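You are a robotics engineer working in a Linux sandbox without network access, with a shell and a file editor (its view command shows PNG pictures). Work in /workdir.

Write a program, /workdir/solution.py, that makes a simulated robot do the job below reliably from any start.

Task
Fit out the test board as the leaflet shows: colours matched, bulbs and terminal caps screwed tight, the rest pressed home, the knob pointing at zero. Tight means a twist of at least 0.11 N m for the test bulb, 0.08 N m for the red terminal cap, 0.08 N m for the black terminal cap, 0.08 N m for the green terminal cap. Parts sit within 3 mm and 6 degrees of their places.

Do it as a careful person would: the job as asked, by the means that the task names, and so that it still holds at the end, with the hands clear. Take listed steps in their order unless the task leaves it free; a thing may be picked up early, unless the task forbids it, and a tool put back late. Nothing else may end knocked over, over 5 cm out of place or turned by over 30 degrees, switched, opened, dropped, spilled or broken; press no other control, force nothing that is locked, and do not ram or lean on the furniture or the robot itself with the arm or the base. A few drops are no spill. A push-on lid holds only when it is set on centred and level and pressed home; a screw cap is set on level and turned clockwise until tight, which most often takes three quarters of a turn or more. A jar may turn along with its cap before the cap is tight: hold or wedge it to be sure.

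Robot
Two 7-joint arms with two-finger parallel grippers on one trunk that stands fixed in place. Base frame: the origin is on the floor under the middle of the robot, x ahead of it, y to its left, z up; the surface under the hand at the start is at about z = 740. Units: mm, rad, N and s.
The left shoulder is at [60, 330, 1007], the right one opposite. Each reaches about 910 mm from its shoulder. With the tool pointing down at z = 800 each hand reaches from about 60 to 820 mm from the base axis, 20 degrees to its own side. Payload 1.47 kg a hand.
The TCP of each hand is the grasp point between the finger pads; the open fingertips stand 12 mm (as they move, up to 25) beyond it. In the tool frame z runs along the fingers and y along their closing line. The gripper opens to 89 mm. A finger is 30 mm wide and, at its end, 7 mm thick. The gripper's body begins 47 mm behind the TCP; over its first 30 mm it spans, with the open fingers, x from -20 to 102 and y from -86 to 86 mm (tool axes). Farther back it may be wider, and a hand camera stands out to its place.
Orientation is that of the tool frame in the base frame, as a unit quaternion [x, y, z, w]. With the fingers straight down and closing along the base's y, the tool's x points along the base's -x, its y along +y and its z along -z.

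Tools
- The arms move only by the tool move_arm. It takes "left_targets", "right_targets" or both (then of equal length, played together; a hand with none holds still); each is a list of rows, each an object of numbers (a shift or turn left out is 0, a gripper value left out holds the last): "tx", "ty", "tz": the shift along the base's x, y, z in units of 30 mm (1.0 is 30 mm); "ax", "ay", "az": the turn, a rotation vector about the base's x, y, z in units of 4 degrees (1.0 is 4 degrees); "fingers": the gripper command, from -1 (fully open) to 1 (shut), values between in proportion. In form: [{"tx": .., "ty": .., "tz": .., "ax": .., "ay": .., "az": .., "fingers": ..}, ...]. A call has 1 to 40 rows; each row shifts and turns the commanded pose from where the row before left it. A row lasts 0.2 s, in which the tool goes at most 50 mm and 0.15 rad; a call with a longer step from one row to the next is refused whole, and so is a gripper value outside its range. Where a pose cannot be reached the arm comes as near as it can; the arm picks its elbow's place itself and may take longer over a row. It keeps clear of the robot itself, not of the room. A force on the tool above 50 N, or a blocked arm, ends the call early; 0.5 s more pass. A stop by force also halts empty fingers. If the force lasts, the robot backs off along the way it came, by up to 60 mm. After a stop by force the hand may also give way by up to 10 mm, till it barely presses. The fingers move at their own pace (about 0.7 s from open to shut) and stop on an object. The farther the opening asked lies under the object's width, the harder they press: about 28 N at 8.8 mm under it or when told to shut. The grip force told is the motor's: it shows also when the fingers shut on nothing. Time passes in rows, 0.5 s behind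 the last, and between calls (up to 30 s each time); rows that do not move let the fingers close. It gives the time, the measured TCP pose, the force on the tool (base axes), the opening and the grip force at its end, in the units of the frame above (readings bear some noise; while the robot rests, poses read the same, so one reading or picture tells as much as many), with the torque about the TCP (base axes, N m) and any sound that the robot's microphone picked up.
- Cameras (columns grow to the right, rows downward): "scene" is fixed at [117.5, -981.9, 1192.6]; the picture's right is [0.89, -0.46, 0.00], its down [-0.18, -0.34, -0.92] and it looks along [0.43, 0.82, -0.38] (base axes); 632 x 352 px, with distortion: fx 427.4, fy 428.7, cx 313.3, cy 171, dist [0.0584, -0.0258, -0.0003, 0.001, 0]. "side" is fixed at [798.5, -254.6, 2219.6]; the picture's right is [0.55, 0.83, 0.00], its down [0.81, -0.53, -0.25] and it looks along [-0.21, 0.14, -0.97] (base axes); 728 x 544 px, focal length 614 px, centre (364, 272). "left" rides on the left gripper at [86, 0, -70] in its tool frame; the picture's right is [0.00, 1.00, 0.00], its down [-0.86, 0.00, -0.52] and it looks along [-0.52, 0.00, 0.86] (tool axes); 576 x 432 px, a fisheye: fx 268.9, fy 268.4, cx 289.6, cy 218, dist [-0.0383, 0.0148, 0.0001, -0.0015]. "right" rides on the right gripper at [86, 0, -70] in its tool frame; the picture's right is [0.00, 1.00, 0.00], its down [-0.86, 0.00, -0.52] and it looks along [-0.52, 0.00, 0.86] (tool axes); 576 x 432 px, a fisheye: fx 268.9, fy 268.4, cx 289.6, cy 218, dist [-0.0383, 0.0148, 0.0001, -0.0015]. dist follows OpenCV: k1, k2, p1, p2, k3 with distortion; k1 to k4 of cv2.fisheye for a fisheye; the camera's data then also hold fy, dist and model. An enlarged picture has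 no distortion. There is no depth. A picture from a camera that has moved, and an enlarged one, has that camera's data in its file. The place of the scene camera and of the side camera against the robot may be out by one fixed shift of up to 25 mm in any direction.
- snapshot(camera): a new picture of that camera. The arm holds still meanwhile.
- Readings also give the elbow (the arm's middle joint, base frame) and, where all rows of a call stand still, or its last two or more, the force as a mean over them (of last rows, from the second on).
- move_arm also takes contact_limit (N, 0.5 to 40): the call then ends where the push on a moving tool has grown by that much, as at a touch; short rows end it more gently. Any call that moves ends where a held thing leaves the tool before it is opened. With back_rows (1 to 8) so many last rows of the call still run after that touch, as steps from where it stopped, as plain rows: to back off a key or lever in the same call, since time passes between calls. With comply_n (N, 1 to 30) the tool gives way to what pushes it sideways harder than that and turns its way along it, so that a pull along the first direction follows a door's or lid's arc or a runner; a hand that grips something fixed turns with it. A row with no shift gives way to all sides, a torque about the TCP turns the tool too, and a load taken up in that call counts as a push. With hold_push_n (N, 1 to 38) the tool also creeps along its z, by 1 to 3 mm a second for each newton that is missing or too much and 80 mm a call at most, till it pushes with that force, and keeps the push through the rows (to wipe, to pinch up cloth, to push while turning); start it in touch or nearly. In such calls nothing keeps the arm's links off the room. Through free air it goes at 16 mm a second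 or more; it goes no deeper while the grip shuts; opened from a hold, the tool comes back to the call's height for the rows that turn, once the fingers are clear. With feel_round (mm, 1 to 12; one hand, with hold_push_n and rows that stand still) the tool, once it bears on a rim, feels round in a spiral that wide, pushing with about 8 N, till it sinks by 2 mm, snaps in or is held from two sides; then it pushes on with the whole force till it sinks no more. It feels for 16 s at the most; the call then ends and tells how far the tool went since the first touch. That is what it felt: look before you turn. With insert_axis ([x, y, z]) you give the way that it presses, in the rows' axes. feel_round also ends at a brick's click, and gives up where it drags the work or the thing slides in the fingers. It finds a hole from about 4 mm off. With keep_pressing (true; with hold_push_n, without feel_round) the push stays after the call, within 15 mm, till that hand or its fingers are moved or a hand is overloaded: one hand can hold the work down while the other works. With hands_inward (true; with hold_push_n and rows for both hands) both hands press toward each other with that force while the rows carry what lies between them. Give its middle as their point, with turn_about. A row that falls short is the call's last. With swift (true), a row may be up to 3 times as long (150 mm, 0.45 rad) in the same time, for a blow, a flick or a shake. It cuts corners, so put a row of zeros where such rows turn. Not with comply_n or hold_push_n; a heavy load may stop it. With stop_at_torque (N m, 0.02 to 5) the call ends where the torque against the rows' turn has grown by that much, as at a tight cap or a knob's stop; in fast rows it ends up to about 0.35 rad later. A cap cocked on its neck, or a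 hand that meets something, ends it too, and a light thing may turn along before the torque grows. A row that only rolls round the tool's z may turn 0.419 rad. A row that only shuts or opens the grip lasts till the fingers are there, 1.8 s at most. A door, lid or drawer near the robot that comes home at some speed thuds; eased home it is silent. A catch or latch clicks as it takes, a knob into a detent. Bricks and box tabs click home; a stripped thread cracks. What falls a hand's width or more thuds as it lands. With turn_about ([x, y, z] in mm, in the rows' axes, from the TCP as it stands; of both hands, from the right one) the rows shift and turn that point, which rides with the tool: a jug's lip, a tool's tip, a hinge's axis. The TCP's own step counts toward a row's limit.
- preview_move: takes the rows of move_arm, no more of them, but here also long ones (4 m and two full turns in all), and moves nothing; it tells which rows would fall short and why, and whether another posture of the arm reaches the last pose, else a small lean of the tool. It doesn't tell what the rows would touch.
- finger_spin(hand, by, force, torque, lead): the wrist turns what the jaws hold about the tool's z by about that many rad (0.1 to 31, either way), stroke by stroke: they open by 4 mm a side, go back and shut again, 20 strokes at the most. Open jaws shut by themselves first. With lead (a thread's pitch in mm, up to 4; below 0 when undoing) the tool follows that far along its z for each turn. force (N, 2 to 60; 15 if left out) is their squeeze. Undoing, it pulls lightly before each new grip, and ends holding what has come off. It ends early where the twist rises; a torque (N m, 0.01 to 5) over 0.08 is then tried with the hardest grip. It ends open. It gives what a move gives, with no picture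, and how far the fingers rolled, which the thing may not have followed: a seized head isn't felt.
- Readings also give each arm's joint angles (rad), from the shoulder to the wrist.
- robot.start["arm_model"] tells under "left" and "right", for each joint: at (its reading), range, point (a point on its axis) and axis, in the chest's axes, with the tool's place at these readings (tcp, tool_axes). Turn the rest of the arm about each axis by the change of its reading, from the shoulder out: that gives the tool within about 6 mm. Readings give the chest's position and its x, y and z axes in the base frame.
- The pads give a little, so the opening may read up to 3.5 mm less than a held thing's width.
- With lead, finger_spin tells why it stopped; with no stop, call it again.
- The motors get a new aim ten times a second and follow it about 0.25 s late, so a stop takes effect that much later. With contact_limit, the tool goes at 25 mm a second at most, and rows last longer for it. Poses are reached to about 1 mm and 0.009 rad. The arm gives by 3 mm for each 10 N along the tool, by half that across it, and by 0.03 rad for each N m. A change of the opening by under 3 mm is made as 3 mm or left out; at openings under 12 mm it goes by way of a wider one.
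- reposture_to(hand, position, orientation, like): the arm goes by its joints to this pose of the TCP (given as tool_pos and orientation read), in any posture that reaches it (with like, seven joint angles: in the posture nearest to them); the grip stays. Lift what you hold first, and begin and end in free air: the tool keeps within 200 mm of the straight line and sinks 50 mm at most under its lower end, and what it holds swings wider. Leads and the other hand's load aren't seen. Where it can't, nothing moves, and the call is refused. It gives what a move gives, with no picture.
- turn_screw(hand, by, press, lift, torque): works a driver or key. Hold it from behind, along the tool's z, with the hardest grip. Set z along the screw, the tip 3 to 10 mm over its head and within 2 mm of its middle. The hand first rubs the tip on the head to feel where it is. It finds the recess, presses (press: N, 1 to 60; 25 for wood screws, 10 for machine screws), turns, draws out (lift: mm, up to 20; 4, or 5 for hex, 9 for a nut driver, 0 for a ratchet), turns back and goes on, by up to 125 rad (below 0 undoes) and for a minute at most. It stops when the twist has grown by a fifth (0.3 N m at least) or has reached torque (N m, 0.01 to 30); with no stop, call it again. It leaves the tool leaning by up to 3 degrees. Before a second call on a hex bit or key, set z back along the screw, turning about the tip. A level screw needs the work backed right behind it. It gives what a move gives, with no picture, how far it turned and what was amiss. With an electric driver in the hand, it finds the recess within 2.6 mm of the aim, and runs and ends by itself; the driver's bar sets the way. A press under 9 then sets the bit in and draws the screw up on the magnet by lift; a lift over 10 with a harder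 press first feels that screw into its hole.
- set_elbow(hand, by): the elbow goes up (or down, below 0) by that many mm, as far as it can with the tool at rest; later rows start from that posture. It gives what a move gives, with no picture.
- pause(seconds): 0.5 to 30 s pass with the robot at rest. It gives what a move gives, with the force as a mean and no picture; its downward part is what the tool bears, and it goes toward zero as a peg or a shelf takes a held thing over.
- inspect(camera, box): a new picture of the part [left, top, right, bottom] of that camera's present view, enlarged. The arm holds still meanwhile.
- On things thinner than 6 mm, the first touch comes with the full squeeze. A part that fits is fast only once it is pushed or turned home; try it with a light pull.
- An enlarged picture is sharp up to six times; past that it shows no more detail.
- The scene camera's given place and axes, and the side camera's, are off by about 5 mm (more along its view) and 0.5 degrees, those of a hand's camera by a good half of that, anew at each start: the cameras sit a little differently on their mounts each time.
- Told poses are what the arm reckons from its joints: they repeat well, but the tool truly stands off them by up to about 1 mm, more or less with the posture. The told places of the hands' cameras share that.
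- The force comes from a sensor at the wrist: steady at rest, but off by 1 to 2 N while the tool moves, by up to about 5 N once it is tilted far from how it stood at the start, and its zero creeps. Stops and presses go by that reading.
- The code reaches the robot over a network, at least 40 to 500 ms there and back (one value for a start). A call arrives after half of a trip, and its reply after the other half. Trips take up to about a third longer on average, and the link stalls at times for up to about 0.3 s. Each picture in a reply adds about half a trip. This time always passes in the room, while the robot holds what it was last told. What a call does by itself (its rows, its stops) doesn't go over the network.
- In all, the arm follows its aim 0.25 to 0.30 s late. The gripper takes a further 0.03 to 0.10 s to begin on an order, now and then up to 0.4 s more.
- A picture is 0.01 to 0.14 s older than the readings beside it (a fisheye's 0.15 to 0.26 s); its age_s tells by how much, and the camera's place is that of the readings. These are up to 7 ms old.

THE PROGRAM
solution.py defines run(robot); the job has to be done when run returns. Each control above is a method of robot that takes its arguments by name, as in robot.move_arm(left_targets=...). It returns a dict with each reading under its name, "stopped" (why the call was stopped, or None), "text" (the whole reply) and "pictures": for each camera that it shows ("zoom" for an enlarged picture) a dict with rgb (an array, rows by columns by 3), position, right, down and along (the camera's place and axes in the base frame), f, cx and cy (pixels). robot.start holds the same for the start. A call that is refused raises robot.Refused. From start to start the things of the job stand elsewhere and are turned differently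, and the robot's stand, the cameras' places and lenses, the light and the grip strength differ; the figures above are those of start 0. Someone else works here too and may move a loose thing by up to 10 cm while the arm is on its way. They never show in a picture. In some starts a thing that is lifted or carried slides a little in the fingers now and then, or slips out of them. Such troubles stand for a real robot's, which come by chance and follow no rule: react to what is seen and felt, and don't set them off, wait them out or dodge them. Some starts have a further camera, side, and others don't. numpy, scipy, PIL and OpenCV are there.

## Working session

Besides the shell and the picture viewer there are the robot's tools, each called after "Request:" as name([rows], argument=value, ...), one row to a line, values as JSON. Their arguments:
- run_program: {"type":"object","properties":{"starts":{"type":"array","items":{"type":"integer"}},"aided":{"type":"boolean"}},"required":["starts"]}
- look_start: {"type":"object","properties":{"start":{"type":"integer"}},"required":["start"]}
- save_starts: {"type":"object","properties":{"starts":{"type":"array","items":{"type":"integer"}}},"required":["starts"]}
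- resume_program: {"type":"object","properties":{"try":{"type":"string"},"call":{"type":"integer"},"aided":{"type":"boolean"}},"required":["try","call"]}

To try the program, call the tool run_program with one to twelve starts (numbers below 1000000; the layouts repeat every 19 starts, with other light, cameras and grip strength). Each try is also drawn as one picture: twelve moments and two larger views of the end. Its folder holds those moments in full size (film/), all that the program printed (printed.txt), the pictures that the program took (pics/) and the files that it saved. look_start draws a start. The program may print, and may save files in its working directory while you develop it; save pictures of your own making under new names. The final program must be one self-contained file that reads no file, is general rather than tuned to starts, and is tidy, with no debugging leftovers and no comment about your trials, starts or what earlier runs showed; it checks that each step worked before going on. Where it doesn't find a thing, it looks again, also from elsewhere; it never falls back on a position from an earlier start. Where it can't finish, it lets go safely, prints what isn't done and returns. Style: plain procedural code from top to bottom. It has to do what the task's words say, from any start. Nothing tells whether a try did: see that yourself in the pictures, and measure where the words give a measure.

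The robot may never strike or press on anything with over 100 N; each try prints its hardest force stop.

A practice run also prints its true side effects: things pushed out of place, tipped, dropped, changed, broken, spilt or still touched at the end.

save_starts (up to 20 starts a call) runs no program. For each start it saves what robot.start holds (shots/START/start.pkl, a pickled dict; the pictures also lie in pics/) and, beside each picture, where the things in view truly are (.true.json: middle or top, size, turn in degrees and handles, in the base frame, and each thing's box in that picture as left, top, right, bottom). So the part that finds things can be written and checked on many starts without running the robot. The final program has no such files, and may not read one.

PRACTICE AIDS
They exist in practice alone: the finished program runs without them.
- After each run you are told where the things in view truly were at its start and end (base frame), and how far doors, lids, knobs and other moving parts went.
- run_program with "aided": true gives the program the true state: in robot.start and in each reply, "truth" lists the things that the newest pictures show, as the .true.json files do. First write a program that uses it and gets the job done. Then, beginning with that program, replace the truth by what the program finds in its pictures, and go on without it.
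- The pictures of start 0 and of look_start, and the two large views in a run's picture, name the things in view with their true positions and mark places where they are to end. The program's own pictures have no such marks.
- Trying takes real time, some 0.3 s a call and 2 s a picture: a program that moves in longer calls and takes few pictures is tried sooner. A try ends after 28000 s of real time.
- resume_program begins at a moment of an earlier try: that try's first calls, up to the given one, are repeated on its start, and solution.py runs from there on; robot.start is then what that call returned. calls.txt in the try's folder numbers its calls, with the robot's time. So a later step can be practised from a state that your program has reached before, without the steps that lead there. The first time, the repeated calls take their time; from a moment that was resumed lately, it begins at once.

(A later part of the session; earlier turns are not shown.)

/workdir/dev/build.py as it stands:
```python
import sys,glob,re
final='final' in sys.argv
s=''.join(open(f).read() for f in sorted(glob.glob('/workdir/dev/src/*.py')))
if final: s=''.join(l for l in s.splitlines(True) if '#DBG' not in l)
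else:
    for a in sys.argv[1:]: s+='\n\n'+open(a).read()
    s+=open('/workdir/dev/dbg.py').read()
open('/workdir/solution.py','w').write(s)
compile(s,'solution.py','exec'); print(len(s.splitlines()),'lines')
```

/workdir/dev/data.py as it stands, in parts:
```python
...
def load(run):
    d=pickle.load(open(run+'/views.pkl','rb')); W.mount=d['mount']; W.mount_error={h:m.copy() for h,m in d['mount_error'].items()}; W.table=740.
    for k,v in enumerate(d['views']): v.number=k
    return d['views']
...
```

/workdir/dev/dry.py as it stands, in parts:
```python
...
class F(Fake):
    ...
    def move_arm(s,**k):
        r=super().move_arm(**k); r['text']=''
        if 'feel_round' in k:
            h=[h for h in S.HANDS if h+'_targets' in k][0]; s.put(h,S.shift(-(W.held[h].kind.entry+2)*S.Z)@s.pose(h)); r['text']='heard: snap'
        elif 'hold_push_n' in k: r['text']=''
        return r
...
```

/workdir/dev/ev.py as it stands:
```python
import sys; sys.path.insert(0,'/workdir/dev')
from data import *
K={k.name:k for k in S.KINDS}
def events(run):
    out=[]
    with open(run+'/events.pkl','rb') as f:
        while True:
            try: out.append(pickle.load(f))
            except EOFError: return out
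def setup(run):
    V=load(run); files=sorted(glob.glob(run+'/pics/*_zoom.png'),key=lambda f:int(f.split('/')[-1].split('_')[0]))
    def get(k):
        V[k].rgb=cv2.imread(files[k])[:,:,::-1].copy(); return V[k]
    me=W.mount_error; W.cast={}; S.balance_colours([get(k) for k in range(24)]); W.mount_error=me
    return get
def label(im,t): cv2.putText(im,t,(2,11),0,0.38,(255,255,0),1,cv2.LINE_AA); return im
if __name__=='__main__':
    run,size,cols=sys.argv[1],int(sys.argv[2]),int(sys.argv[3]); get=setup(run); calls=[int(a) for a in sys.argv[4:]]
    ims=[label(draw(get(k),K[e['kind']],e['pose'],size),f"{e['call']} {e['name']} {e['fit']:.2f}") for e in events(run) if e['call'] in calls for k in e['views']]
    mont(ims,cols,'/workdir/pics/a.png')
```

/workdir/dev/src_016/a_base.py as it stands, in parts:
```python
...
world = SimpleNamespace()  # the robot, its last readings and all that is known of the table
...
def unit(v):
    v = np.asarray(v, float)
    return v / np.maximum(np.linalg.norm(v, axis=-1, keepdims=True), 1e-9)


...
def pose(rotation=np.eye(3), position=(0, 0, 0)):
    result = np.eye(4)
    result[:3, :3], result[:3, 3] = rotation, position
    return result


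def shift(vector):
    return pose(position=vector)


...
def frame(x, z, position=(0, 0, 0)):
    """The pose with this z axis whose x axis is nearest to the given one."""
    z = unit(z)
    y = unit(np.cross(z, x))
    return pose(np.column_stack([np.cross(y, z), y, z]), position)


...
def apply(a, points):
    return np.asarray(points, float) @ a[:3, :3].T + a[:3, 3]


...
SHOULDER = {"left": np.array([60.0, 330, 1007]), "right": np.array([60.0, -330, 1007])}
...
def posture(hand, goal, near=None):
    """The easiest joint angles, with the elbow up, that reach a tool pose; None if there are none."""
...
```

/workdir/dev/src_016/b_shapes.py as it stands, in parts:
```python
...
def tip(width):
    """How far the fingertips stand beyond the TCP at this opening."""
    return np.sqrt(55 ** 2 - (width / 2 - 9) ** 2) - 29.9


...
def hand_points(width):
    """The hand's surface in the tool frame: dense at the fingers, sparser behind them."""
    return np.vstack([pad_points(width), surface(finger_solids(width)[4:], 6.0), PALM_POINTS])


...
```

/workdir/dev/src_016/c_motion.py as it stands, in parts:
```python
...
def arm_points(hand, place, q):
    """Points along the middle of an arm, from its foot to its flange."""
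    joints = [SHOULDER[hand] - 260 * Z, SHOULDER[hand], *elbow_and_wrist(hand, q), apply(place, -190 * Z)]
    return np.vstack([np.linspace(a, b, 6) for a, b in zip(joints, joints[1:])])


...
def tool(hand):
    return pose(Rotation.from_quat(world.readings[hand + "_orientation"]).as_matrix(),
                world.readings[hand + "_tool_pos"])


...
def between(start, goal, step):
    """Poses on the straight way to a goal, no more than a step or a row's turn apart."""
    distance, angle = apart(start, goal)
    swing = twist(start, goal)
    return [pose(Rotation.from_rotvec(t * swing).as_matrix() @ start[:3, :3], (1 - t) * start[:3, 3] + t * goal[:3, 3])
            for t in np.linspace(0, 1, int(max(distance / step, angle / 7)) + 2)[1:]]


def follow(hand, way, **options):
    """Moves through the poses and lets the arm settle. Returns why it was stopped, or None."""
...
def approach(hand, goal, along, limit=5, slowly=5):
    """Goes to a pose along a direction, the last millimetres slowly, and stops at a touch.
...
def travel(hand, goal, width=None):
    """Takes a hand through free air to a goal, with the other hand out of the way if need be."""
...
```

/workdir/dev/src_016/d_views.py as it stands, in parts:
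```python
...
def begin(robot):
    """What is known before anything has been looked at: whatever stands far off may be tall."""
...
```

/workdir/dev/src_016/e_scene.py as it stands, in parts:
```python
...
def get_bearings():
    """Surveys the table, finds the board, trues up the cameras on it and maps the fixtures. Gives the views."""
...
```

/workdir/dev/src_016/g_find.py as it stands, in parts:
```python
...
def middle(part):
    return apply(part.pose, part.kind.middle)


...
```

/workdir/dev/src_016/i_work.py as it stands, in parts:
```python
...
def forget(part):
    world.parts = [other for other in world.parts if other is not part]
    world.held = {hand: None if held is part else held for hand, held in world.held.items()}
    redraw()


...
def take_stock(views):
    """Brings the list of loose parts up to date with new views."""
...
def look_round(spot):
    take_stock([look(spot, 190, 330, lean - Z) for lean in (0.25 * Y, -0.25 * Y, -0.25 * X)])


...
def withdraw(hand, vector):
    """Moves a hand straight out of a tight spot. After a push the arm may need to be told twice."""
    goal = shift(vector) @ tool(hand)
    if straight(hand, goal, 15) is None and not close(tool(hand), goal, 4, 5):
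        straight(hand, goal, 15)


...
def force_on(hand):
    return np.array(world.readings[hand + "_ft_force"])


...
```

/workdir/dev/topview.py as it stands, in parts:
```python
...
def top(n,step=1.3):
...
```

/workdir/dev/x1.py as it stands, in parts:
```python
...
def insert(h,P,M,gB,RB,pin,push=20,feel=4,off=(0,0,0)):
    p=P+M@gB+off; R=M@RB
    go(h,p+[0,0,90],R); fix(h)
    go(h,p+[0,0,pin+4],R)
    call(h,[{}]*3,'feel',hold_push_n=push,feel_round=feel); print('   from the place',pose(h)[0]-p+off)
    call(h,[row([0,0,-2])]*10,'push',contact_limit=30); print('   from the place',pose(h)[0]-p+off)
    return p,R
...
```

```bash
cd /workdir && python3 dev/build.py && python3 dev/ev.py runs/016_start31 260 6 467 480 531 444 447 457 1180 1190 && grep -h -B1 -E "grip .*capacitor .* 2 fit" runs/016_start*/log.txt | grep pins | awk '{print $4,$5,$6,$7}' | tr '\n' ';'; grep -h "hover" runs/016_start*/log.txt | sed 's/.*hover //; s/ moved.*//' | awk '{k=$(NF-3); f=$NF; a[k]=a[k]" "f} END{for(k in a) print k, a[k]}'
```

```text
1971 lines
[ 7.26 -0.99] -2;[ 4.13 -1.8 ];[ 8.87 -1.34] -4;[ 6.96 -1.81] 2;[ 8.58 -1.43] 2;[ 5.73 -1.57] 2;[ 6.19 -1.34] 0;[ 4.48 -1.56] 0;[ 6.78 -1.03] 0;[ 2.58 -1.95] 4;[ 6.97 -1.42] -2;[ 1.23 -1.29] 12;[ 1.56 -1.16] -4;[ 1.47 -1.26] -2;[ 8.77 -1.51] -2;[ 5.72 -1.31] 2;[ 8.43 -1.37] 0;[ 5.02 -1.48] 0;[ 8.61 -1.28] 0;[ 4.31 -2.21] 0;[ 8.71 -1.22] -4;[ 2.22 -1.23] 4;[ 9.51 -1.41] 0;[ 6.9 -1.45] 0;[ 9.85 -1.51] 0;[ 4.74 -1.71] 0;[ 8.5 -0.98] 0;[ 2.88 -1.46] -2;[ 7.96 -1.39] 2;[ 1.61 -1.41] 0;[ 8.69 -1.57] -2;[ 3.15 -1.67] 2;[ 8.52 -1.35] 8;[ 4.94 -1.75] 0;[ 8.34 -1.66] 0;[ 5.25 -1.44] 0;[ 8.32 -1.23] 0;[ 4.22 -1.5 ];[ 9.25 -0.78] 0;[ 2.08 -1.68] 2;[ 6.87 -1.37] -2;[ 4.59 -1.2 ];[ 9.1 -1.59] 2;[ 6.27 -0.66] 2;[ 8.65 -1.38] 0;[ 3.08 -1.41] 0;[ 9.16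 -1.22] 0;[ 3.23 -2.07] 0;[ 6.13 -1.36] -2;[ 5.07 -1.34] -2;[ 8.59 -1.46] 0;[ 5.01 -1.5 ];[ 7.83 -1.32] 0;[ 3.13 -1.37] -2;[ 8.23 -1.6 ];[ 9.04 -0.76] -2;[ 9.35 -1.56] 0;[ 4.17 -0.89] 0;[ 8.58 -1.48] -2;[ 2.92 -0.46] 12;cap  0.96 1.08 1.19 1.24 1.12 0.03 1.23 1.25 1.09 1.24 1.23 1.17 1.20 1.23 1.14 1.23 1.11 1.01 1.03 1.09 1.20 1.26 1.12 1.24 1.26 1.06 1.24
capacitor  1.13 1.24 1.22 1.48 1.42 1.43 0.89 1.21 1.20 1.16 1.34 1.41 1.40 1.26 1.30 1.13 1.46 1.32 1.10 1.24 1.25 1.46 1.46 1.46 1.29 1.10 1.25 1.14 1.29 1.17 1.11 1.03 1.13 1.40 1.47 1.11 1.15 1.44 1.46 1.39 1.00 1.26 1.22 1.19 1.41 1.45 1.08 1.19 1.47 1.40
bulb  0.95 0.92 1.31 1.33 0.86 1.22 0.70 0.94 0.85 1.21 0.91 1.16 0.83 0.28 1.16 0.89 1.18 0.87 0.91 1.43 0.72 0.84 1.34 0.73 0.80 0.89 0.85 0.07 0.77
link  1.51 1.64 1.50 1.56 1.57 1.52 1.49 1.54 1.63 1.58 1.52 1.33 1.53 1.45 1.57 1.59 1.50 1.58 1.56 1.52 1.53 1.55 1.47 1.53 1.39 1.38 1.51 1.53 1.52 1.32 1.56 1.63 1.34 1.53 1.55 1.44 1.54 1.59 1.54 1.49 1.52 1.40 1.44 1.59 1.53 1.50 1.51 1.52 1.27 1.48 1.55 1.59 1.54 0.05 1.43 1.12 1.40 1.28 0.91 1.08 0.20 1.29 1.57
lens  1.81 1.81 1.72 1.82 1.77 1.78 1.79 1.71 1.72 1.83 1.78 1.84 1.72 1.79 1.67 1.83 1.75
knob  1.34 1.39 1.27 1.34 1.35 1.26 1.36 1.37
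fuse  1.36 1.39 1.62 1.37 1.31 1.21 1.36 1.38 1.29 1.39 1.38 1.61 1.33 1.38 1.40 1.23 1.37 1.39 1.36 1.32 1.33 1.38 1.30 1.24 1.33 1.38 1.17 1.37
```

View /workdir/pics/a.png

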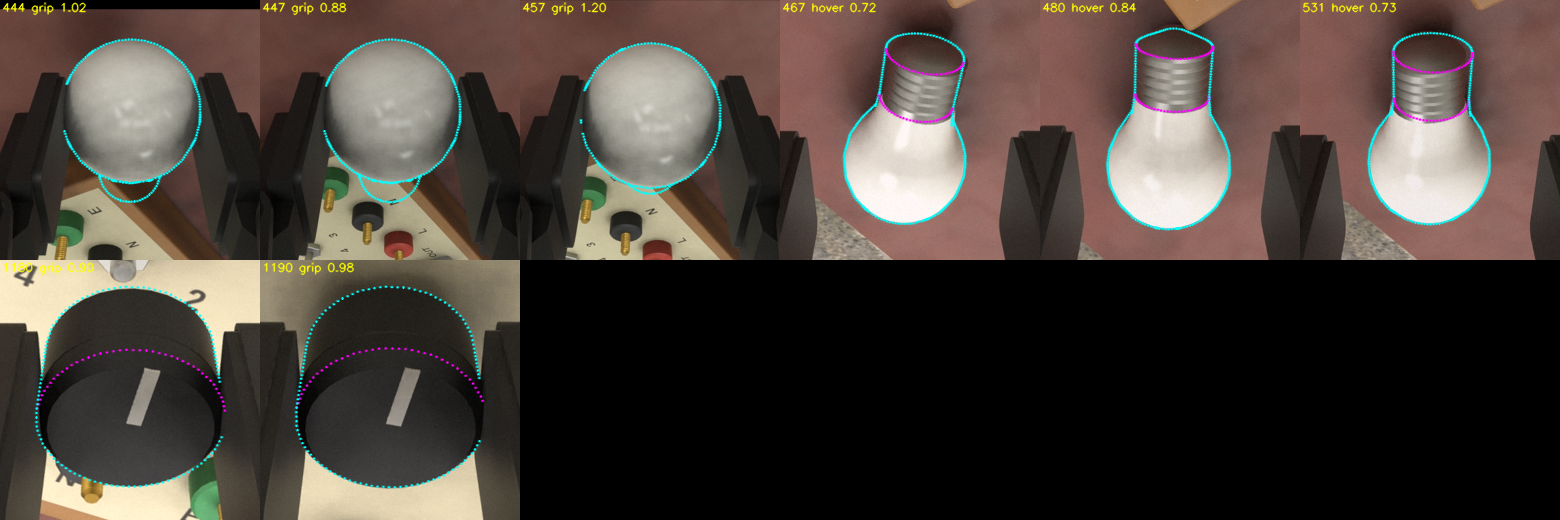

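```bash
cd /workdir && grep -nE "^ *48[1-7]\b" runs/016_start29/calls.txt | cut -c1-900; ls runs/016_start29/pics | grep -E "^4(8[0-9]|9[0-3])"; python3 - <<'E'
import sys; sys.path.insert(0,'dev')
from topview import *
import glob
ims=[cv2.resize(cv2.imread(f)[:,:,::-1],(500,500)) for f in sorted(glob.glob('runs/016_start29/pics/4[89]*_zoom.png'))[1:4]]
t=top(10); ims.append(cv2.resize(t,(int(t.shape[1]*500/t.shape[0]),500)))
cv2.imwrite('pics/a.png',np.hstack(ims)[:,:,::-1])
E
```

```text
481:481 1067.8 s move_arm
482:482 1069.6 s reposture_to
483:483 1069.8 s inspect
484:484 1073.6 s move_arm
485:485 1075.1 s move_arm
486:486 1077.2 s move_arm
487:487 1078.6 s move_arm
490_zoom.json
490_zoom.png
493_zoom.json
493_zoom.png
```

View /workdir/pics/a.png

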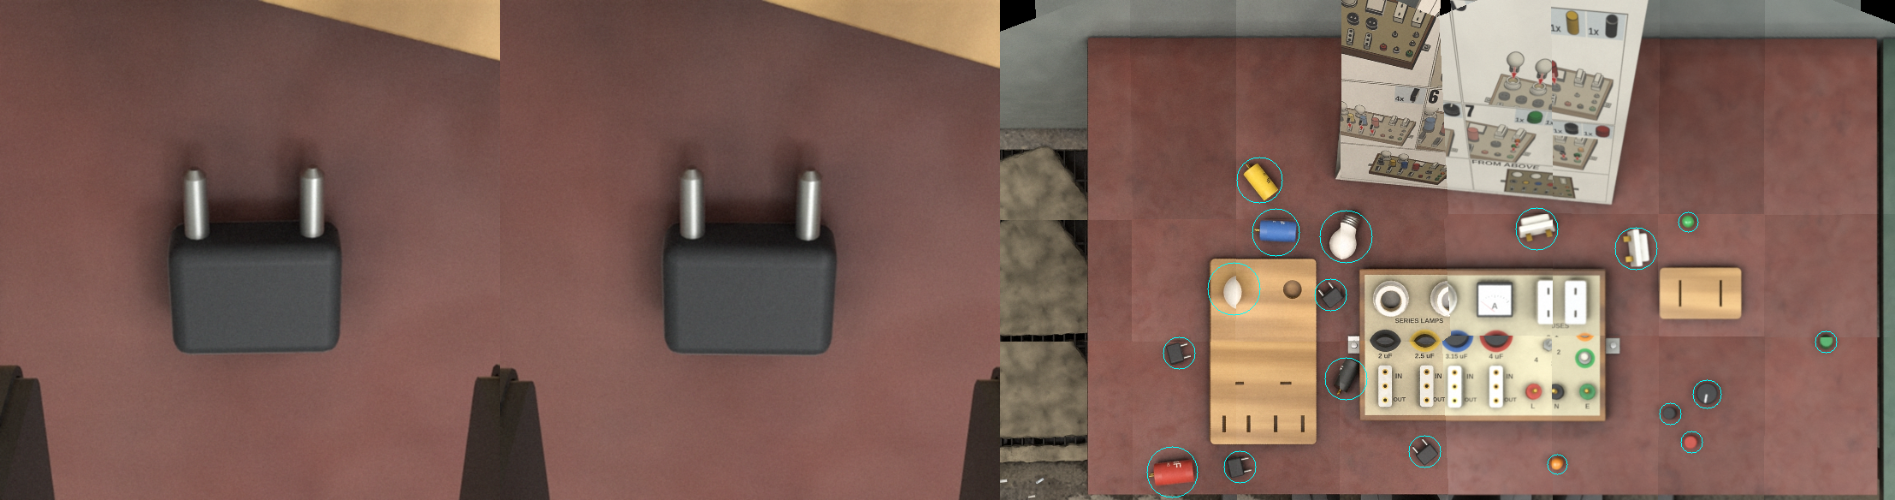

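```bash
cd /workdir && python3 - <<'E'
import sys; sys.path.insert(0,'dev')
from topview import *
from scipy.spatial.distance import cdist
V=load('runs/016_start29')
for v in V:
    if v.call in (483,496):
        T,w=v.hands['right']; L,wl=v.hands['left']
        print(v.call,T.round(2),w,L[:3,3])
        P=T@S.shift(60*S.Z)
        q=S.posture('right',P); ql=S.posture('left',L)
        pts=S.apply(P,S.hand_points(41)); arm=S.arm_points('right',P,q); la=S.arm_points('left',L,ql)
        print(q, 'hand-left arm',cdist(pts,la).min(), pts[cdist(pts,la).min(1).argmin()], 'arm-arm',cdist(arm,la).min(), arm[cdist(arm,la).min(1).argmin()], 'lowest',pts[:,2].min(), 'min x',pts[pts[:,0].argmin()], arm[[11,17,23]])
E
ls runs/016_start29/film; python3 -c "
import pickle; d=pickle.load(open('/workdir/shots/10/start.pkl','rb')); print(d.keys())"
```

```text
483 [[ -0.21   0.98  -0.05 241.  ]
 [  0.95   0.22   0.2  310.1 ]
 [  0.21  -0.    -0.98 832.2 ]
 [  0.     0.     0.     1.  ]] 41 [ 362.6  542.3 1007.3]
[ 1.24  0.81  0.05  1.48  0.11  0.67 -0.6 ] hand-left arm 116.1310973918478 [173.37 306.56 841.83] arm-arm 193.06264348717522 [242.25 267.61 967.91] lowest 746.922357195602 min x [172.49 310.21 824.23] [[ 137.97  -93.71 1170.38]
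 [ 221.65  202.98 1002.19]
 [ 247.4   283.77  959.34]]
496 [[ -0.2    0.98  -0.09 244.7 ]
 [  0.89   0.21   0.4  297.3 ]
 [  0.41  -0.    -0.91 830.1 ]
 [  0.     0.     0.     1.  ]] 41 [ 363.1  541.9 1007.3]
[ 1.15  0.75  0.14  1.69  0.32  0.37 -0.83] hand-left arm 122.71482111077867 [175.91 299.   825.27] arm-arm 213.3723616519989 [248.37 229.77 955.21] lowest 747.2791328090633 min x [175.91 299.   825.27] [[ 149.39 -110.41 1186.99]
 [ 216.86  165.31  980.26]
 [ 256.24  245.89  948.94]]
00_0s.png
01_46s.png
02_78s.png
03_159s.png
04_252s.png
05_349s.png
06_667s.png
07_873s.png
08_1075s.png
09_1327s.png
10_1551s.png
11_1900s.png
dict_keys(['stopped', 'text', 'time', 'left_tool_pos', 'left_orientation', 'left_ft_force', 'left_ft_torque', 'left_width', 'left_gripper_force', 'left_joint angles', 'left_elbow', 'right_tool_pos', 'right_orientation', 'right_ft_force', 'right_ft_torque', 'right_width', 'right_gripper_force', 'right_joint angles', 'right_elbow', 'chest position', 'chest axes', 'pictures', 'arm_model'])
```

View /workdir/runs/016_start29/film.png

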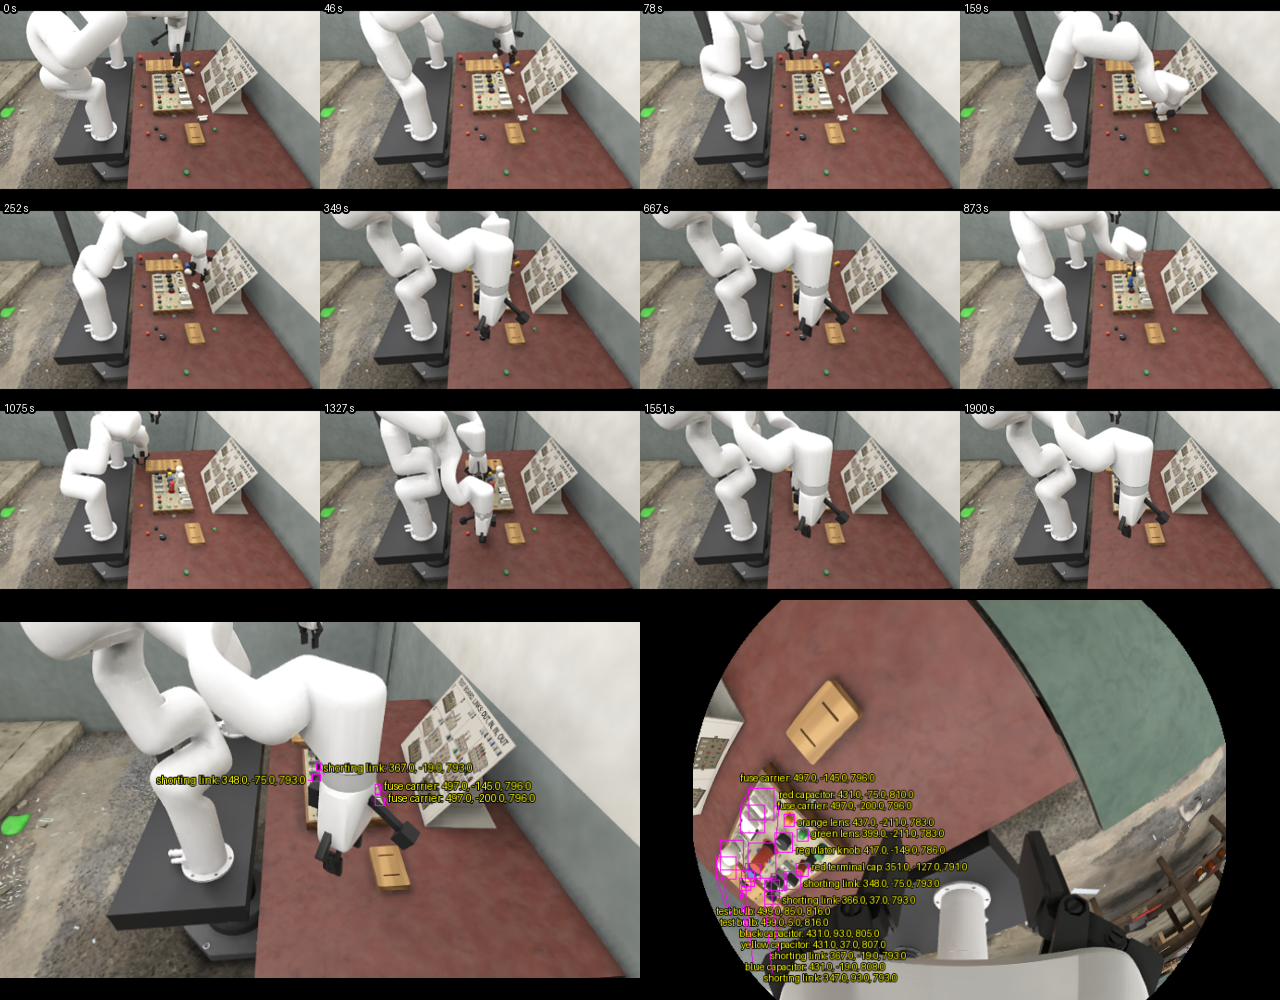

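```bash
cd /workdir && cat > solution.py <<'E'
import numpy as np
from scipy.spatial.transform import Rotation
def run(robot):
    r=robot.start
    R=Rotation.from_quat(r['right_orientation']).as_matrix(); z=R[:,2]
    print(r['right_tool_pos'], r['right_joint angles'], r['left_joint angles'])
    def go(d,n=1,**k):
        v=z*d/30/n
        r=robot.move_arm(right_targets=[dict(tx=v[0],ty=v[1],tz=v[2])]*n+[{},{}],**k)
        print(r['right_tool_pos'], r['right_ft_force'], r['right_ft_torque'], r['right_joint angles'], r['stopped'])
        return r
    go(45,9,contact_limit=5)
    for i in range(8):
        r=go(2.5,2,contact_limit=5)
        if r['stopped']: break
    robot.snapshot(camera='scene'); robot.snapshot(camera='right'); robot.snapshot(camera='left')
E
```

```text
(no output)
```

Request:
resume_program(try="016_start29", call=483)

```text
start 29: the program ran to its end; ended at 1070 s after 12 calls; force stops 0; side effects: none; picture: runs/020_start29/film.png
truly, at the start (base frame, mm): test bulb middle [510.0, 325.0, 782.0], turned -90.0 degrees; test bulb middle [591.0, 153.0, 759.0], turned 43.0 degrees; fuse carrier middle [572.0, -285.0, 752.0], turned -84.0 degrees; fuse carrier middle [602.0, -135.0, 752.0], turned 12.0 degrees; black capacitor middle [373.0, 154.0, 752.0], turned -27.0 degrees; shorting link middle [413.0, 407.0, 746.0], turned -75.0 degrees; yellow capacitor middle [675.0, 285.0, 753.0], turned -142.0 degrees; shorting link middle [240.0, 315.0, 746.0], turned -78.0 degrees; blue capacitor middle [596.0, 261.0, 755.0], turned -93.0 degrees; shorting link middle [263.0, 35.0, 746.0], turned 40.0 degrees; red capacitor middle [232.0, 418.0, 756.0], turned -84.0 degrees; shorting link middle [501.0, 178.0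, 746.0], turned 38.0 degrees; regulator knob middle [351.0, -394.0, 749.0], turned 79.0 degrees; orange lens middle [245.0, -166.0, 748.0], turned -135.0 degrees; green lens middle [613.0, -365.0, 748.0], turned 129.0 degrees; red terminal cap middle [278.0, -370.0, 749.0], turned -97.0 degrees
truly, at the end (base frame, mm): test bulb middle [499.0, 85.0, 816.0], turned -112.0 degrees; test bulb middle [499.0, 5.0, 816.0], turned 42.0 degrees; fuse carrier middle [497.0, -145.0, 796.0], turned -90.0 degrees; fuse carrier middle [498.0, -200.0, 796.0], turned -90.0 degrees; black capacitor middle [431.0, 93.0, 805.0], turned -90.0 degrees; shorting link middle [356.0, 73.0, 789.0], turned -75.0 degrees; yellow capacitor middle [431.0, 37.0, 807.0], turned 90.0 degrees; shorting link middle [240.0, 315.0, 746.0], turned -78.0 degrees; blue capacitor middle [395.0, 15.0, 787.0], turned -77.0 degrees; shorting link middle [348.0, 93.0, 794.0], turned -90.0 degrees; red capacitor middle [227.0, 420.0, 756.0], turned -176.0 degrees; shorting link middle [501.0, 178.0, 746.0], turned 38.0 degrees; regulator knob middle [351.0, -394.0, 749.0], turned 79.0 degrees; orange lens middle [245.0, -166.0, 748.0], turned -135.0 degrees; green lens middle [613.0, -365.0, 748.0], turned 129.0 degrees; red terminal cap middle [278.0, -370.0, 749.0], turned -97.0 degrees
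[241.5, 309.6, 832.5] [1.243, 0.675, 0.033, 1.534, 0.124, 0.752, -0.607] [-0.593, -0.363, -0.014, 2.286, -0.003, 1.215, 0.01]
[239.1, 319.1, 787.7] [-0.4, 0.3, -0.6] [-0.03, -0.02, -0.04] [1.244, 0.777, 0.042, 1.501, 0.119, 0.686, -0.604] None
[239.5, 319.3, 785.7] [-0.2, 0.2, -0.5] [-0.02, 0.01, -0.03] [1.244, 0.78, 0.042, 1.499, 0.119, 0.681, -0.604] None
[239.7, 320.5, 783.8] [-0.2, 0.1, -0.5] [-0.02, 0.01, -0.03] [1.244, 0.789, 0.042, 1.494, 0.119, 0.681, -0.604] None
[238.7, 320.4, 780.7] [-0.2, 0.0, -0.5] [0.01, 0.01, -0.03] [1.246, 0.792, 0.044, 1.494, 0.117, 0.675, -0.604] None
[238.9, 321.6, 778.9] [-0.3, 0.2, -0.4] [-0.03, 0.0, -0.03] [1.246, 0.801, 0.044, 1.487, 0.117, 0.674, -0.602] None
[239.0, 321.8, 776.7] [-0.3, 0.1, -0.4] [-0.02, -0.01, -0.04] [1.246, 0.805, 0.044, 1.487, 0.117, 0.67, -0.604] None
[238.2, 322.6, 773.8] [-0.3, 0.4, -0.5] [-0.05, 0.0, -0.03] [1.248, 0.812, 0.044, 1.482, 0.117, 0.667, -0.602] None
[238.3, 322.5, 771.8] [-0.3, 0.1, -0.5] [-0.01, -0.01, -0.04] [1.246, 0.815, 0.044, 1.482, 0.117, 0.663, -0.602] None
[238.3, 323.9, 768.7] [-0.3, 0.1, -0.4] [-0.01, 0.0, -0.03] [1.246, 0.826, 0.045, 1.475, 0.115, 0.66, -0.602] None
```

```bash
cd /workdir && python3 dev/build.py; python3 dev/st.py runs/016_start* capacitor | cut -c1-230; grep -h "feel_round" runs/016_start*/log.txt | sed 's/.*feel_round/feel/' | cut -c1-230
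```

```text
1971 lines
20@301 r 9.8:-0 8.0:2 6.6:5 6.3:9 4.4:11 3.9:16 -0.1:14* T-1.2 S(-0.4,0.4,0.7;0,0)
20@351 r 9.8:0 8.8:4 8.2:5 6.6:8 6.3:13 5.2:15 4.8:21 4.2:24 3.8:26 T2.5 2.5:4 2.3:10 2.3:13 2.5:18 2.3:22 -1.2:22* S(0.6,-0.5,1.8;1,-0)
20@411 r 9.4:0 8.8:2 6.7:5 6.2:9 4.5:12 4.0:16 -0.3:15* T-1.2 S(-0.1,0.1,1.1;0,-0)
20@446 r 9.7:0 8.4:4 6.8:6 6.3:11 4.8:14 4.2:18 3.6:22 -0.3:20* T-1.2 S(-0.1,0.1,0.8;0,-0)
23@303 l 9.8:1 9.7:6 9.6:10 9.1:15 7.0:17 7.0:24 6.9:26 FELT(-0.7,0.1,7.0) 6.5:2 4.2:4 0.2:3* T-0.0 S(-0.4,0.3,1.1;0,-0)
23@358 l 9.6:6 9.6:4 9.6:12 9.6:17 9.6:22 9.6:27 FELT(-2.0,0.6,9.4) 8.9:4 8.9:9 8.9:15 8.9:20 8.9:25 FAIL
23@383 l 9.6:0 9.2:3 9.4:9 9.4:14 9.2:20 8.8:24 FELT(-0.1,-0.1,9.0) 8.5:5 8.4:9 8.4:15 8.4:21 8.4:26 FAIL
23@407 l 9.7:-0 9.2:4 9.3:8 7.2:10 7.2:17 7.1:22 2.2:17 0.7:24* T-0.2 S(-0.1,-0.7,2.0;0,0)
23@457 r 9.9:-0 9.3:3 7.5:5 6.6:8 6.4:13 4.7:15 0.6:14* T0.7 S(-0.1,0.2,1.4;0,-0)
23@495 r 9.8:0 8.9:3 7.6:6 7.2:10 6.8:14 5.2:16 4.8:20 4.2:24 0.5:21* T0.7 S(0.1,0.3,1.2;0,-0)
25@245 r 9.9:0 8.4:2 7.3:5 6.9:10 5.4:14 4.9:18 4.1:22 0.2:20* T-0.1 S(0.1,0.4,0.7;0,0)
25@294 l 9.9:1 9.8:5 8.3:6 7.5:12 7.5:18 4.0:17 1.2:19* T-0.1 S(0.2,-0.3,3.1;1,0)
25@329 r 9.3:-0 8.4:2 6.9:6 6.5:11 4.7:15 4.2:20 0.0:18* T-0.1 S(0.0,0.1,0.8;0,0)
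25@364 l 9.7:1 9.0:4 7.9:6 7.4:11 5.9:15 5.5:19 4.6:24 4.5:26 T3.6 3.6:4 3.6:10 3.5:14 3.5:20 3.3:24 -0.4:24* S(0.0,-0.3,1.6;0,-0)
26@279 l 9.6:2 9.6:5 7.3:8 7.1:15 7.0:21 1.2:14* T0.4 S(-0.2,-0.1,1.1;0,0)
26@312 l 9.6:0 7.8:2 6.8:6 5.7:10 4.6:14 0.7:14* T0.1 S(-0.1,-0.5,2.5;0,-0)
26@359 l 9.7:0 9.4:4 9.4:8 7.3:11 7.2:18 7.1:23 7.0:25 FELT(-0.8,0.6,7.1) 6.6:6 6.7:10 6.5:14 6.4:20 -0.0:14* T1.4 S(-0.3,-0.2,2.4;2,-0)
26@401 r 9.7:0 8.9:3 7.7:5 6.7:8 6.7:13 5.0:16 4.4:19 0.3:18* T-0.1 S(0.1,0.1,0.7;0,-0)
28@430 l 10.0:-0 8.4:2 7.6:5 6.6:9 6.2:13 5.1:15 4.6:20 4.2:23 3.8:26 T3.5 3.7:4 3.5:7 3.5:12 3.4:15 3.4:20 3.3:25 -0.2:25* S(-0.3,-0.2,1.8;1,0)
28@477 r 9.8:0 9.7:4 8.3:6 7.2:10 7.2:16 5.3:17 4.7:22 0.7:18* T-0.2 S(0.0,0.0,1.2;0,-0)
29@257 l 10.0:2 8.1:5 7.0:12 5.4:14 1.2:13* T0.2 S(-0.1,-0.5,0.6;0,0)
29@290 r 10.4:3 10.4:8 10.4:14 10.3:20 10.3:25 FELT(-0.5,1.3,6.1) 5.6:4 5.4:9 4.6:14 0.7:12* T0.3 S(0.4,0.3,1.0;0,-0)
29@331 r 10.1:2 9.6:7 7.8:11 6.3:15 5.3:19 1.6:18* T0.2 S(0.4,0.3,1.3;0,0)
29@377 l 10.5:0 8.5:3 7.2:6 6.9:10 5.1:13 4.4:19 0.7:18* T0.5 S(-0.5,-0.8,1.0;0,0)
31@766 l 10.0:-0 10.1:4 10.1:10 10.1:16 10.1:21 10.0:26 FELT(1.2,-1.4,5.5) 5.0:5 5.0:9 3.9:14 0.3:13* T1.4 S(0.3,-0.1,1.7;0,-0)
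31@820 l 10.4:2 10.4:8 10.4:13 10.3:18 10.3:23 10.2:26 FELT(-1.0,-0.9,7.3) 6.8:4 5.5:6 5.3:10 4.9:16 0.3:13* T1.5 S(0.3,-0.4,1.1;0,-0)
31@861 r 10.1:-0 9.5:3 7.8:5 7.7:10 6.0:12 5.5:16 1.1:16* T-0.3 S(-0.2,0.4,0.7;0,-0)
31@896 l 10.1:0 9.1:4 7.8:6 7.7:10 5.9:13 3.4:14 1.3:17* T1.6 S(0.5,-0.3,2.2;0,0)
33@461 r 9.9:-0 8.9:2 7.5:5 6.8:11 5.6:14 5.2:19 4.8:22 4.3:25 T4.0 3.8:4 3.7:9 3.7:14 3.6:20 3.5:25 -0.0:24* S(0.3,0.4,1.6;0,-0)
33@505 l 10.3:0 8.9:2 7.5:6 6.8:11 5.6:13 4.9:19 0.8:17* T-0.3 S(0.0,-0.5,1.2;0,0)
33@541 l 9.6:0 9.3:3 9.3:7 9.5:12 9.5:17 9.4:22 9.4:26 FELT(-1.2,-1.4,9.0) 8.5:4 8.5:8 8.1:12 7.8:15 6.8:18 4.8:20 2.3:21 -0.1:22 -2.4:25 slid(-14.8,-0.3,-7.5;-17) T8.2 7.9:4 7.8:9 7.7:14 7.6:18 7.5:22 7.4:28 7.3:36 7.3:38 FAIL
feel': 2} [580.5 242.4 840.2] F [-3.1, -0.4, 11.2] w 24.80 the left tool went since the first touch: [0.4, 0.0, -1.3]
feel': 2} [578.4 187.8 846.3] F [2.0, 0.5, 6.0] w 26.50 the left tool went since the first touch: [-0.4, -0.2, -0.2]
feel': 2} [580.  186.7 845.6] F [1.4, 1.3, 5.8] w 26.90 the left tool went since the first touch: [-0.3, -0.1, -0.3]
feel': 3} [587.9 -60.4 802.5] F [0.9, 1.5, 1.2] w 16.30 the right tool went since the first touch: [-0.5, 0.0, -1.1] | heard: snap | stopped in row 3 (right hand): it sank and bears again, or is held from two sides; the commanded 
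feel': 2} [580.5 132.2 845.3] F [2.3, -2.1, 7.0] w 30.00 the left tool went since the first touch: [-0.4, 0.2, -1.5]
feel': 2} [497.7 243.9 827.4] F [-1.2, 1.7, 6.2] w 28.90 the left tool went since the first touch: [-0.3, -0.3, 0.0]
feel': 3} [500.1 -64.9 814.7] F [1.5, -0.6, -1.1] w 18.90 the right tool went since the first touch: [-2.7, -1.3, -8.9] | stopped in row 3 (right hand): it sank and bears again, or is held from two sides; the commanded pose is now
feel': 2} [431.   38.2 844.5] F [-1.9, 1.2, 7.2] w 26.90 the right tool went since the first touch: [0.4, 1.5, -4.2]
feel': 3} [ 351.5 -128.4  816.8] F [-1.1, -1.4, 0.3] w 18.70 the left tool went since the first touch: [-2.8, -0.6, -9.3] | stopped in row 3 (left hand): it sank and bears again, or is held from two sides; the commanded pose is no
feel': 3} [ 350.1 -171.1  815.5] F [-1.0, -1.1, 1.1] w 18.70 the left tool went since the first touch: [-2.5, 1.4, -8.9] | stopped in row 3 (left hand): it sank and bears again, or is held from two sides; the commanded pose is now
feel': 2} [647.8 -44.8 861.6] F [2.4, -0.8, 5.7] w 42.20 the left tool went since the first touch: [-0.2, 0.2, -0.2]
feel': 2} [649.3 -44.2 862.5] F [2.0, 0.0, 7.2] w 42.20 the left tool went since the first touch: [0.1, -0.1, -0.3]
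feel': 2} [649.7 -45.1 864.5] F [2.5, -1.6, 7.3] w 42.20 the left tool went since the first touch: [-0.2, -0.5, -0.3]
feel': 2} [644.8 -45.8 865.2] F [-0.9, -0.6, 7.7] w 42.20 the right tool went since the first touch: [-0.8, 0.2, -0.1]
feel': 2} [644.5 -46.6 863.9] F [-1.1, -1.9, 8.6] w 42.20 the right tool went since the first touch: [-0.7, 0.2, -0.2]
feel': 2} [645.3 -46.7 859.6] F [-0.1, -4.1, 9.6] w 42.20 the right tool went since the first touch: [-0.1, -1.3, 0.1]
feel': 2} [645.9 -45.2 864.6] F [-1.3, -5.0, 9.9] w 42.20 the right tool went since the first touch: [-0.6, 0.0, -0.1]
feel': 2} [643.9 -47.7 861.2] F [1.0, -1.9, 8.4] w 42.20 the right tool went since the first touch: [-1.2, -0.1, -0.1]
feel': 2} [583.  191.9 839.1] F [-0.5, -0.7, 7.2] w 24.70 the left tool went since the first touch: [0.3, -1.3, -4.6]
feel': 2} [580.5 137.6 845.3] F [-2.3, 1.8, 8.8] w 27.00 the left tool went since the first touch: [-0.1, -1.9, -2.7]
feel': 2} [517.6 138.4 830. ] F [-0.9, 0.2, 1.6] w 28.90 the left tool went since the first touch: [-1.3, 2.4, -10.7] | stopped in row 3 (left hand): it sank and bears again, or is held from two sides; the commanded pose is now th
feel': 3} [501.2 -26.2 815. ] F [-0.3, -1.1, 1.3] w 18.60 the right tool went since the first touch: [-3.5, -2.1, -9.0] | stopped in row 3 (right hand): it sank and bears again, or is held from two sides; the commanded pose is now
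feel': 3} [500.6 -70.9 814.7] F [-0.5, -0.7, 2.1] w 18.60 the right tool went since the first touch: [-2.1, -1.6, -8.8] | stopped in row 3 (right hand): it sank and bears again, or is held from two sides; the commanded pose is now
feel': 2} [529.9 -75.7 852. ] F [3.3, 1.2, 7.7] w 31.90 the left tool went since the first touch: [-0.1, -1.5, -0.5]
```

```bash
cd /workdir && grep -h "finger_spin" runs/016_start*/log.txt | sed 's/.*lead.: //; s/\[.*fingers rolled/ /; s/stopped: the twist at the wrist//' | cut -c1-60 | tr '\n' ';'; echo; grep -h -E "sink .*snap" runs/016_start*/log.txt | sed 's/.*F \[//; s/\].*//' | awk '{print $3}' | sort -n | tail -12 | tr '\n' ' '; echo; grep -h "hold_push_n.: 3" runs/016_start*/log.txt | cut -c1-160 | tail -12; grep -h "touch at" runs/016_start*/log.txt | awk '{print $5}' | sort -n | tr '\n' ' '
```

```text
3.6}  : 18.326 | strokes: 7;3.6}  : 0.175 | strokes: 2 |  rose to the torque asked for;3.6}  : 18.5 | strokes: 7;3.6}  : 0.017 | strokes: 2 |  rose to the torque asked for;1.0}  : 18.291 | strokes: 8 |  rose to the torque asked for;1.0}  : 18.815 | strokes: 8 |  rose to the torque asked for;1.0}  : 18.361 | strokes: 8 |  rose to the torque asked for;3.6}  : 18.134 | strokes: 8 |  rose to the torque asked for;3.6}  : 17.785 | strokes: 8 |  rose to the torque asked for;1.0}  : 18.134 | strokes: 8 |  rose to the torque asked for;1.0}  : 18.309 | strokes: 8 |  rose to the torque asked for;1.0}  : 18.309 | strokes: 9 |  rose to the torque asked for;3.6}  : 18.151 | strokes: 8 |  rose to the torque asked for;3.6}  : 17.977 | strokes: 8 |  rose to the torque asked for;1.0}  : 17.977 | strokes: 8 |  rose to the torque asked for;1.0}  : 18.675 | strokes: 7;1.0}  : 0.035 | strokes: 2 |  rose to the torque asked for;1.0}  : 17.977 | strokes: 8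 |  rose to the torque asked for;3.6}  : 17.767 | strokes: 8 |  rose to the torque asked for;1.0}  : 18.291 | strokes: 8 |  rose to the torque asked for;1.0}  : 18.239 | strokes: 8 |  rose to the torque asked for;1.0}  : 18.117 | strokes: 8 |  rose to the torque asked for;3.6}  : 17.802 | strokes: 8 |  rose to the torque asked for;3.6}  : 18.675 | strokes: 7;3.6}  : 0.192 | strokes: 2 |  rose to the torque asked for;1.0}  : 18.326 | strokes: 8 |  rose to the torque asked for;1.0}  : 18.326 | strokes: 8 |  rose to the torque asked for;1.0}  : 18.5 | strokes: 7;1.0}  : 0.192 | strokes: 2 |  rose to the torque asked for;3.6}  : 18.5 | strokes: 7;3.6}  : 0.017 | strokes: 2 |  rose to the torque asked for;3.6}  : 17.977 | strokes: 8 |  rose to the torque asked for;1.0}  : 18.5 | strokes: 8 |  rose to the torque asked for;1.0}  : 18.134 | strokes: 8 |  rose to the torque asked for;1.0}  : 18.326 | strokes: 8 |  rose to the torque asked for;3.6}  : 18.151 | strokes: 8 |  rose to the torque asked for;3.6}  : 18.5 | strokes: 7;3.6}  : 0.017 | strokes: 2 |  rose to the torque asked for;1.0}  : 18.169 | strokes: 8 |  rose to the torque asked for;1.0}  : 18.5 | strokes: 7;1.0}  : 0.017 | strokes: 2 |  rose to the torque asked for;1.0}  : 18.169 | strokes: 8 |  rose to the torque asked for;3.6}  : 18.5 | strokes: 7;3.6}  : 0.017 | strokes: 2 |  rose to the torque asked for;3.6}  : 17.767 | strokes: 8 |  rose to the torque asked for;1.0}  : 18.151 | strokes: 7;1.0}  : 0.349 | strokes: 2 |  rose to the torque asked for;1.0}  : 17.942 | strokes: 8 |  rose to the torque asked for;1.0}  : 18.326 | strokes: 7;1.0}  : 0.175 | strokes: 2 |  rose to the torque asked for;
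28. 28.1 28.1 29.2 30. 30.3 31.2 32.8 33.5 33.7 35. 35.5 
[692 1375]    > move_arm right {'hold_push_n': 38} [496.1  74.2 834.4] F [-4.2, -2.7, 36.3] w 0.00 heard: snap
[972 2169]    > move_arm right {'hold_push_n': 38} [498.4 192.8 834.3] F [-1.2, -5.2, 35.7] w 0.00 heard: snap
[577 1137]    > move_arm left {'hold_push_n': 38} [529.6 -74.3 873.9] F [-3.0, 2.7, 37.9] w 0.00 
-1.25 -1.25 -1.25 -1.15 -1.13 -1.05 -0.85 -0.75 -0.75 -0.35 -0.31 -0.31 -0.31 -0.30 -0.30 -0.30 -0.25 -0.25 -0.22 -0.22 -0.22 -0.21 -0.20 -0.20 -0.15 -0.13 -0.12 -0.12 -0.12 -0.12 -0.11 -0.11 -0.11 -0.11 -0.10 -0.06 -0.03 -0.02 -0.01 -0.01 -0.01 0.04 0.05 0.07 0.07 0.07 0.09 0.12 0.12 0.17 0.17 0.19 0.21 0.24 0.24 0.29 0.30 0.30 0.31 0.32 0.34 0.34 0.34 0.37 0.37 0.39 0.39 0.47 0.48 0.49 0.49 0.50 0.50 0.50 0.52 0.54 0.54 0.54 0.58 0.58 0.58 0.59 0.59 0.59 0.60 0.60 0.67 0.68 0.69 0.69 0.69 0.77 0.77 0.81 0.88 0.89 0.89 0.97 0.99 1.04 1.04 1.08 1.09 1.09 1.09 1.14 1.14 1.20 1.21 1.21 1.23 1.37 1.39 1.39 1.40 1.43 1.49 1.57 1.59 1.60 1.62 1.71 1.72 2.01 2.11 2.17 2.19 2.19 2.19 2.29 2.55 3.50 3.58 3.99 8.19 
```

```bash
cd /workdir && cat dev/build.py; cat > dev/e4.py <<'E'
def run(robot):
    begin(robot)
    take_stock(get_bearings())
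    def near(name, xy):
        return min([p for p in world.parts if p.kind.name == name], key=lambda p: np.linalg.norm(middle(p)[:2] - xy))
    def report(part, was):
        forget(part); look_round(np.r_[was[:2], world.table])
        now = near(part.kind.name, was[:2]); print(part.kind.name, "moved", middle(now) - was, now.pose[:3, 2])
    def top_drag(hand, part, way, force):
        was = middle(part); points = apply(part.pose, part.kind.points)
        crest = points[points[:, 2] > points[:, 2].max() - 1].mean(0)
        place = frame(way * np.sign(way @ (crest - SHOULDER[hand])), -Z, crest + tip(0) * Z)
        travel(hand, shift(50 * Z) @ place, 0)
        print("short", approach(hand, shift(-4 * Z) @ place, -Z, limit=3, slowly=8))
        print(follow(hand, between(tool(hand), shift(way) @ tool(hand), 2.5), hold_push_n=force), force_on(hand), (tool(hand) - place)[:3, 3])
        withdraw(hand, 50 * Z)
        report(part, was)
    def push(hand, part, way):
        was = middle(part); points = apply(part.pose, part.kind.points); u = unit(way)
        back = ((points - was) @ u).min()
        place = frame(np.cross(u, Z) * np.sign(np.cross(u, Z) @ (was - SHOULDER[hand])), -Z, np.r_[(was + (back - 16) * u)[:2], world.table + 19 + tip(0)])
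        travel(hand, shift(50 * Z) @ place, 0)
        print("short", approach(hand, place, -Z, limit=3))
        print(follow(hand, between(tool(hand), shift(way + 8 * u) @ tool(hand), 2), contact_limit=8), force_on(hand), (tool(hand) - place)[:3, 3])
        withdraw(hand, 50 * Z)
        report(part, was)
    for f in (lambda: top_drag("left", near("link", [766, 116]), np.array([15., -20, 0]), 4),
              lambda: top_drag("left", near("black capacitor", [570, 130]), np.array([-25., 0, 0]), 4),
              lambda: top_drag("left", near("red capacitor", [412, 38]), np.array([25., 7, 0]), 4),
              lambda: push("left", near("black capacitor", [570, 130]), np.array([0., -12, 0])),
              lambda: top_drag("right", near("fuse", [459, -185]), np.array([-20., 10, 0]), 4)):
        try: f()
        except Setback as s: print(s)
E
python3 dev/build.py dev/e4.py
```

```text
import sys,glob,re
final='final' in sys.argv
s=''.join(open(f).read() for f in sorted(glob.glob('/workdir/dev/src/*.py')))
if final: s=''.join(l for l in s.splitlines(True) if '#DBG' not in l)
else:
    for a in sys.argv[1:]: s+='\n\n'+open(a).read()
    s+=open('/workdir/dev/dbg.py').read()
open('/workdir/solution.py','w').write(s)
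compile(s,'solution.py','exec'); print(len(s.splitlines()),'lines')
2006 lines
```

Request:
run_program(starts=[9])

```text
start 9: the program ran to its end; ended at 218 s after 120 calls; force stops 0; side effects: none; picture: runs/021_start9/film.png
truly, at the start (base frame, mm): test bulb middle [587.0, 373.0, 759.0], turned 166.0 degrees; test bulb middle [710.0, 185.0, 782.0], turned -90.0 degrees; fuse carrier middle [662.0, -323.0, 752.0], turned -21.0 degrees; fuse carrier middle [459.0, -185.0, 752.0], turned -6.0 degrees; black capacitor middle [570.0, 131.0, 752.0], turned 87.0 degrees; shorting link middle [820.0, 228.0, 746.0], turned -123.0 degrees; yellow capacitor middle [627.0, 128.0, 753.0], turned 116.0 degrees; shorting link middle [846.0, 157.0, 746.0], turned 150.0 degrees; blue capacitor middle [450.0, 113.0, 755.0], turned -2.0 degrees; shorting link middle [766.0, 116.0, 746.0], turned -109.0 degrees; red capacitor middle [412.0, 39.0, 756.0], turned 105.0 degrees; shorting link middle [836.0, 70.0, 746.0], turned 149.0 degrees; regulator knob middle [598.0, -436.0, 749.0], turned -74.0 degrees; orange lens middle [469.0, -289.0, 748.0], turned -107.0 degrees; green lens middle [442.0, -328.0, 748.0], turned -145.0 degrees; red terminal cap middle [516.0, -332.0, 749.0], turned -114.0 degrees
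truly, at the end (base frame, mm): test bulb middle [587.0, 373.0, 759.0], turned 166.0 degrees; test bulb middle [710.0, 185.0, 782.0], turned -90.0 degrees; fuse carrier middle [662.0, -323.0, 752.0], turned -21.0 degrees; fuse carrier middle [457.0, -178.0, 752.0], turned -6.0 degrees; black capacitor middle [545.0, 125.0, 752.0], turned 89.0 degrees; shorting link middle [820.0, 228.0, 746.0], turned -123.0 degrees; yellow capacitor middle [627.0, 128.0, 753.0], turned 116.0 degrees; shorting link middle [846.0, 157.0, 746.0], turned 150.0 degrees; blue capacitor middle [450.0, 113.0, 755.0], turned -2.0 degrees; shorting link middle [766.0, 116.0, 746.0], turned -109.0 degrees; red capacitor middle [423.0, 41.0, 756.0], turned 15.0 degrees; shorting link middle [836.0, 70.0, 746.0], turned 149.0 degrees; regulator knob middle [598.0, -436.0, 749.0], turned -74.0 degrees; orange lens middle [469.0, -289.0, 748.0], turned -107.0 degrees; green lens middle [442.0, -328.0, 748.0], turned -145.0 degrees; red terminal cap middle [516.0, -332.0, 749.0], turned -114.0 degrees
there is no clear way for the left hand
short 5.006808947378886
None [0.5 1.  4.9] [-24.83   0.42   0.31]
black capacitor moved [-25.32   0.38  -0.19] [-1.    0.05  0.  ]
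short 5.0364083257059065
None [-0.6  1.2  3.8] [26.17  6.92  0.84]
red capacitor moved [11.31  2.56  0.3 ] [-0.27  0.96 -0.  ]
short 0.7489140634926343
None [ 0.1  0.  -0.2] [ -0.14 -20.1    0.45]
black capacitor moved [-0.09 -6.97  0.02] [-1.    0.02 -0.  ]
short 4.67601870131989
None [ 1.6 -1.4  4.1] [-19.35   9.94  -0.52]
fuse moved [-1.65  6.7  -0.46] [ 0.95 -0.09 -0.31]
cpu 45
```

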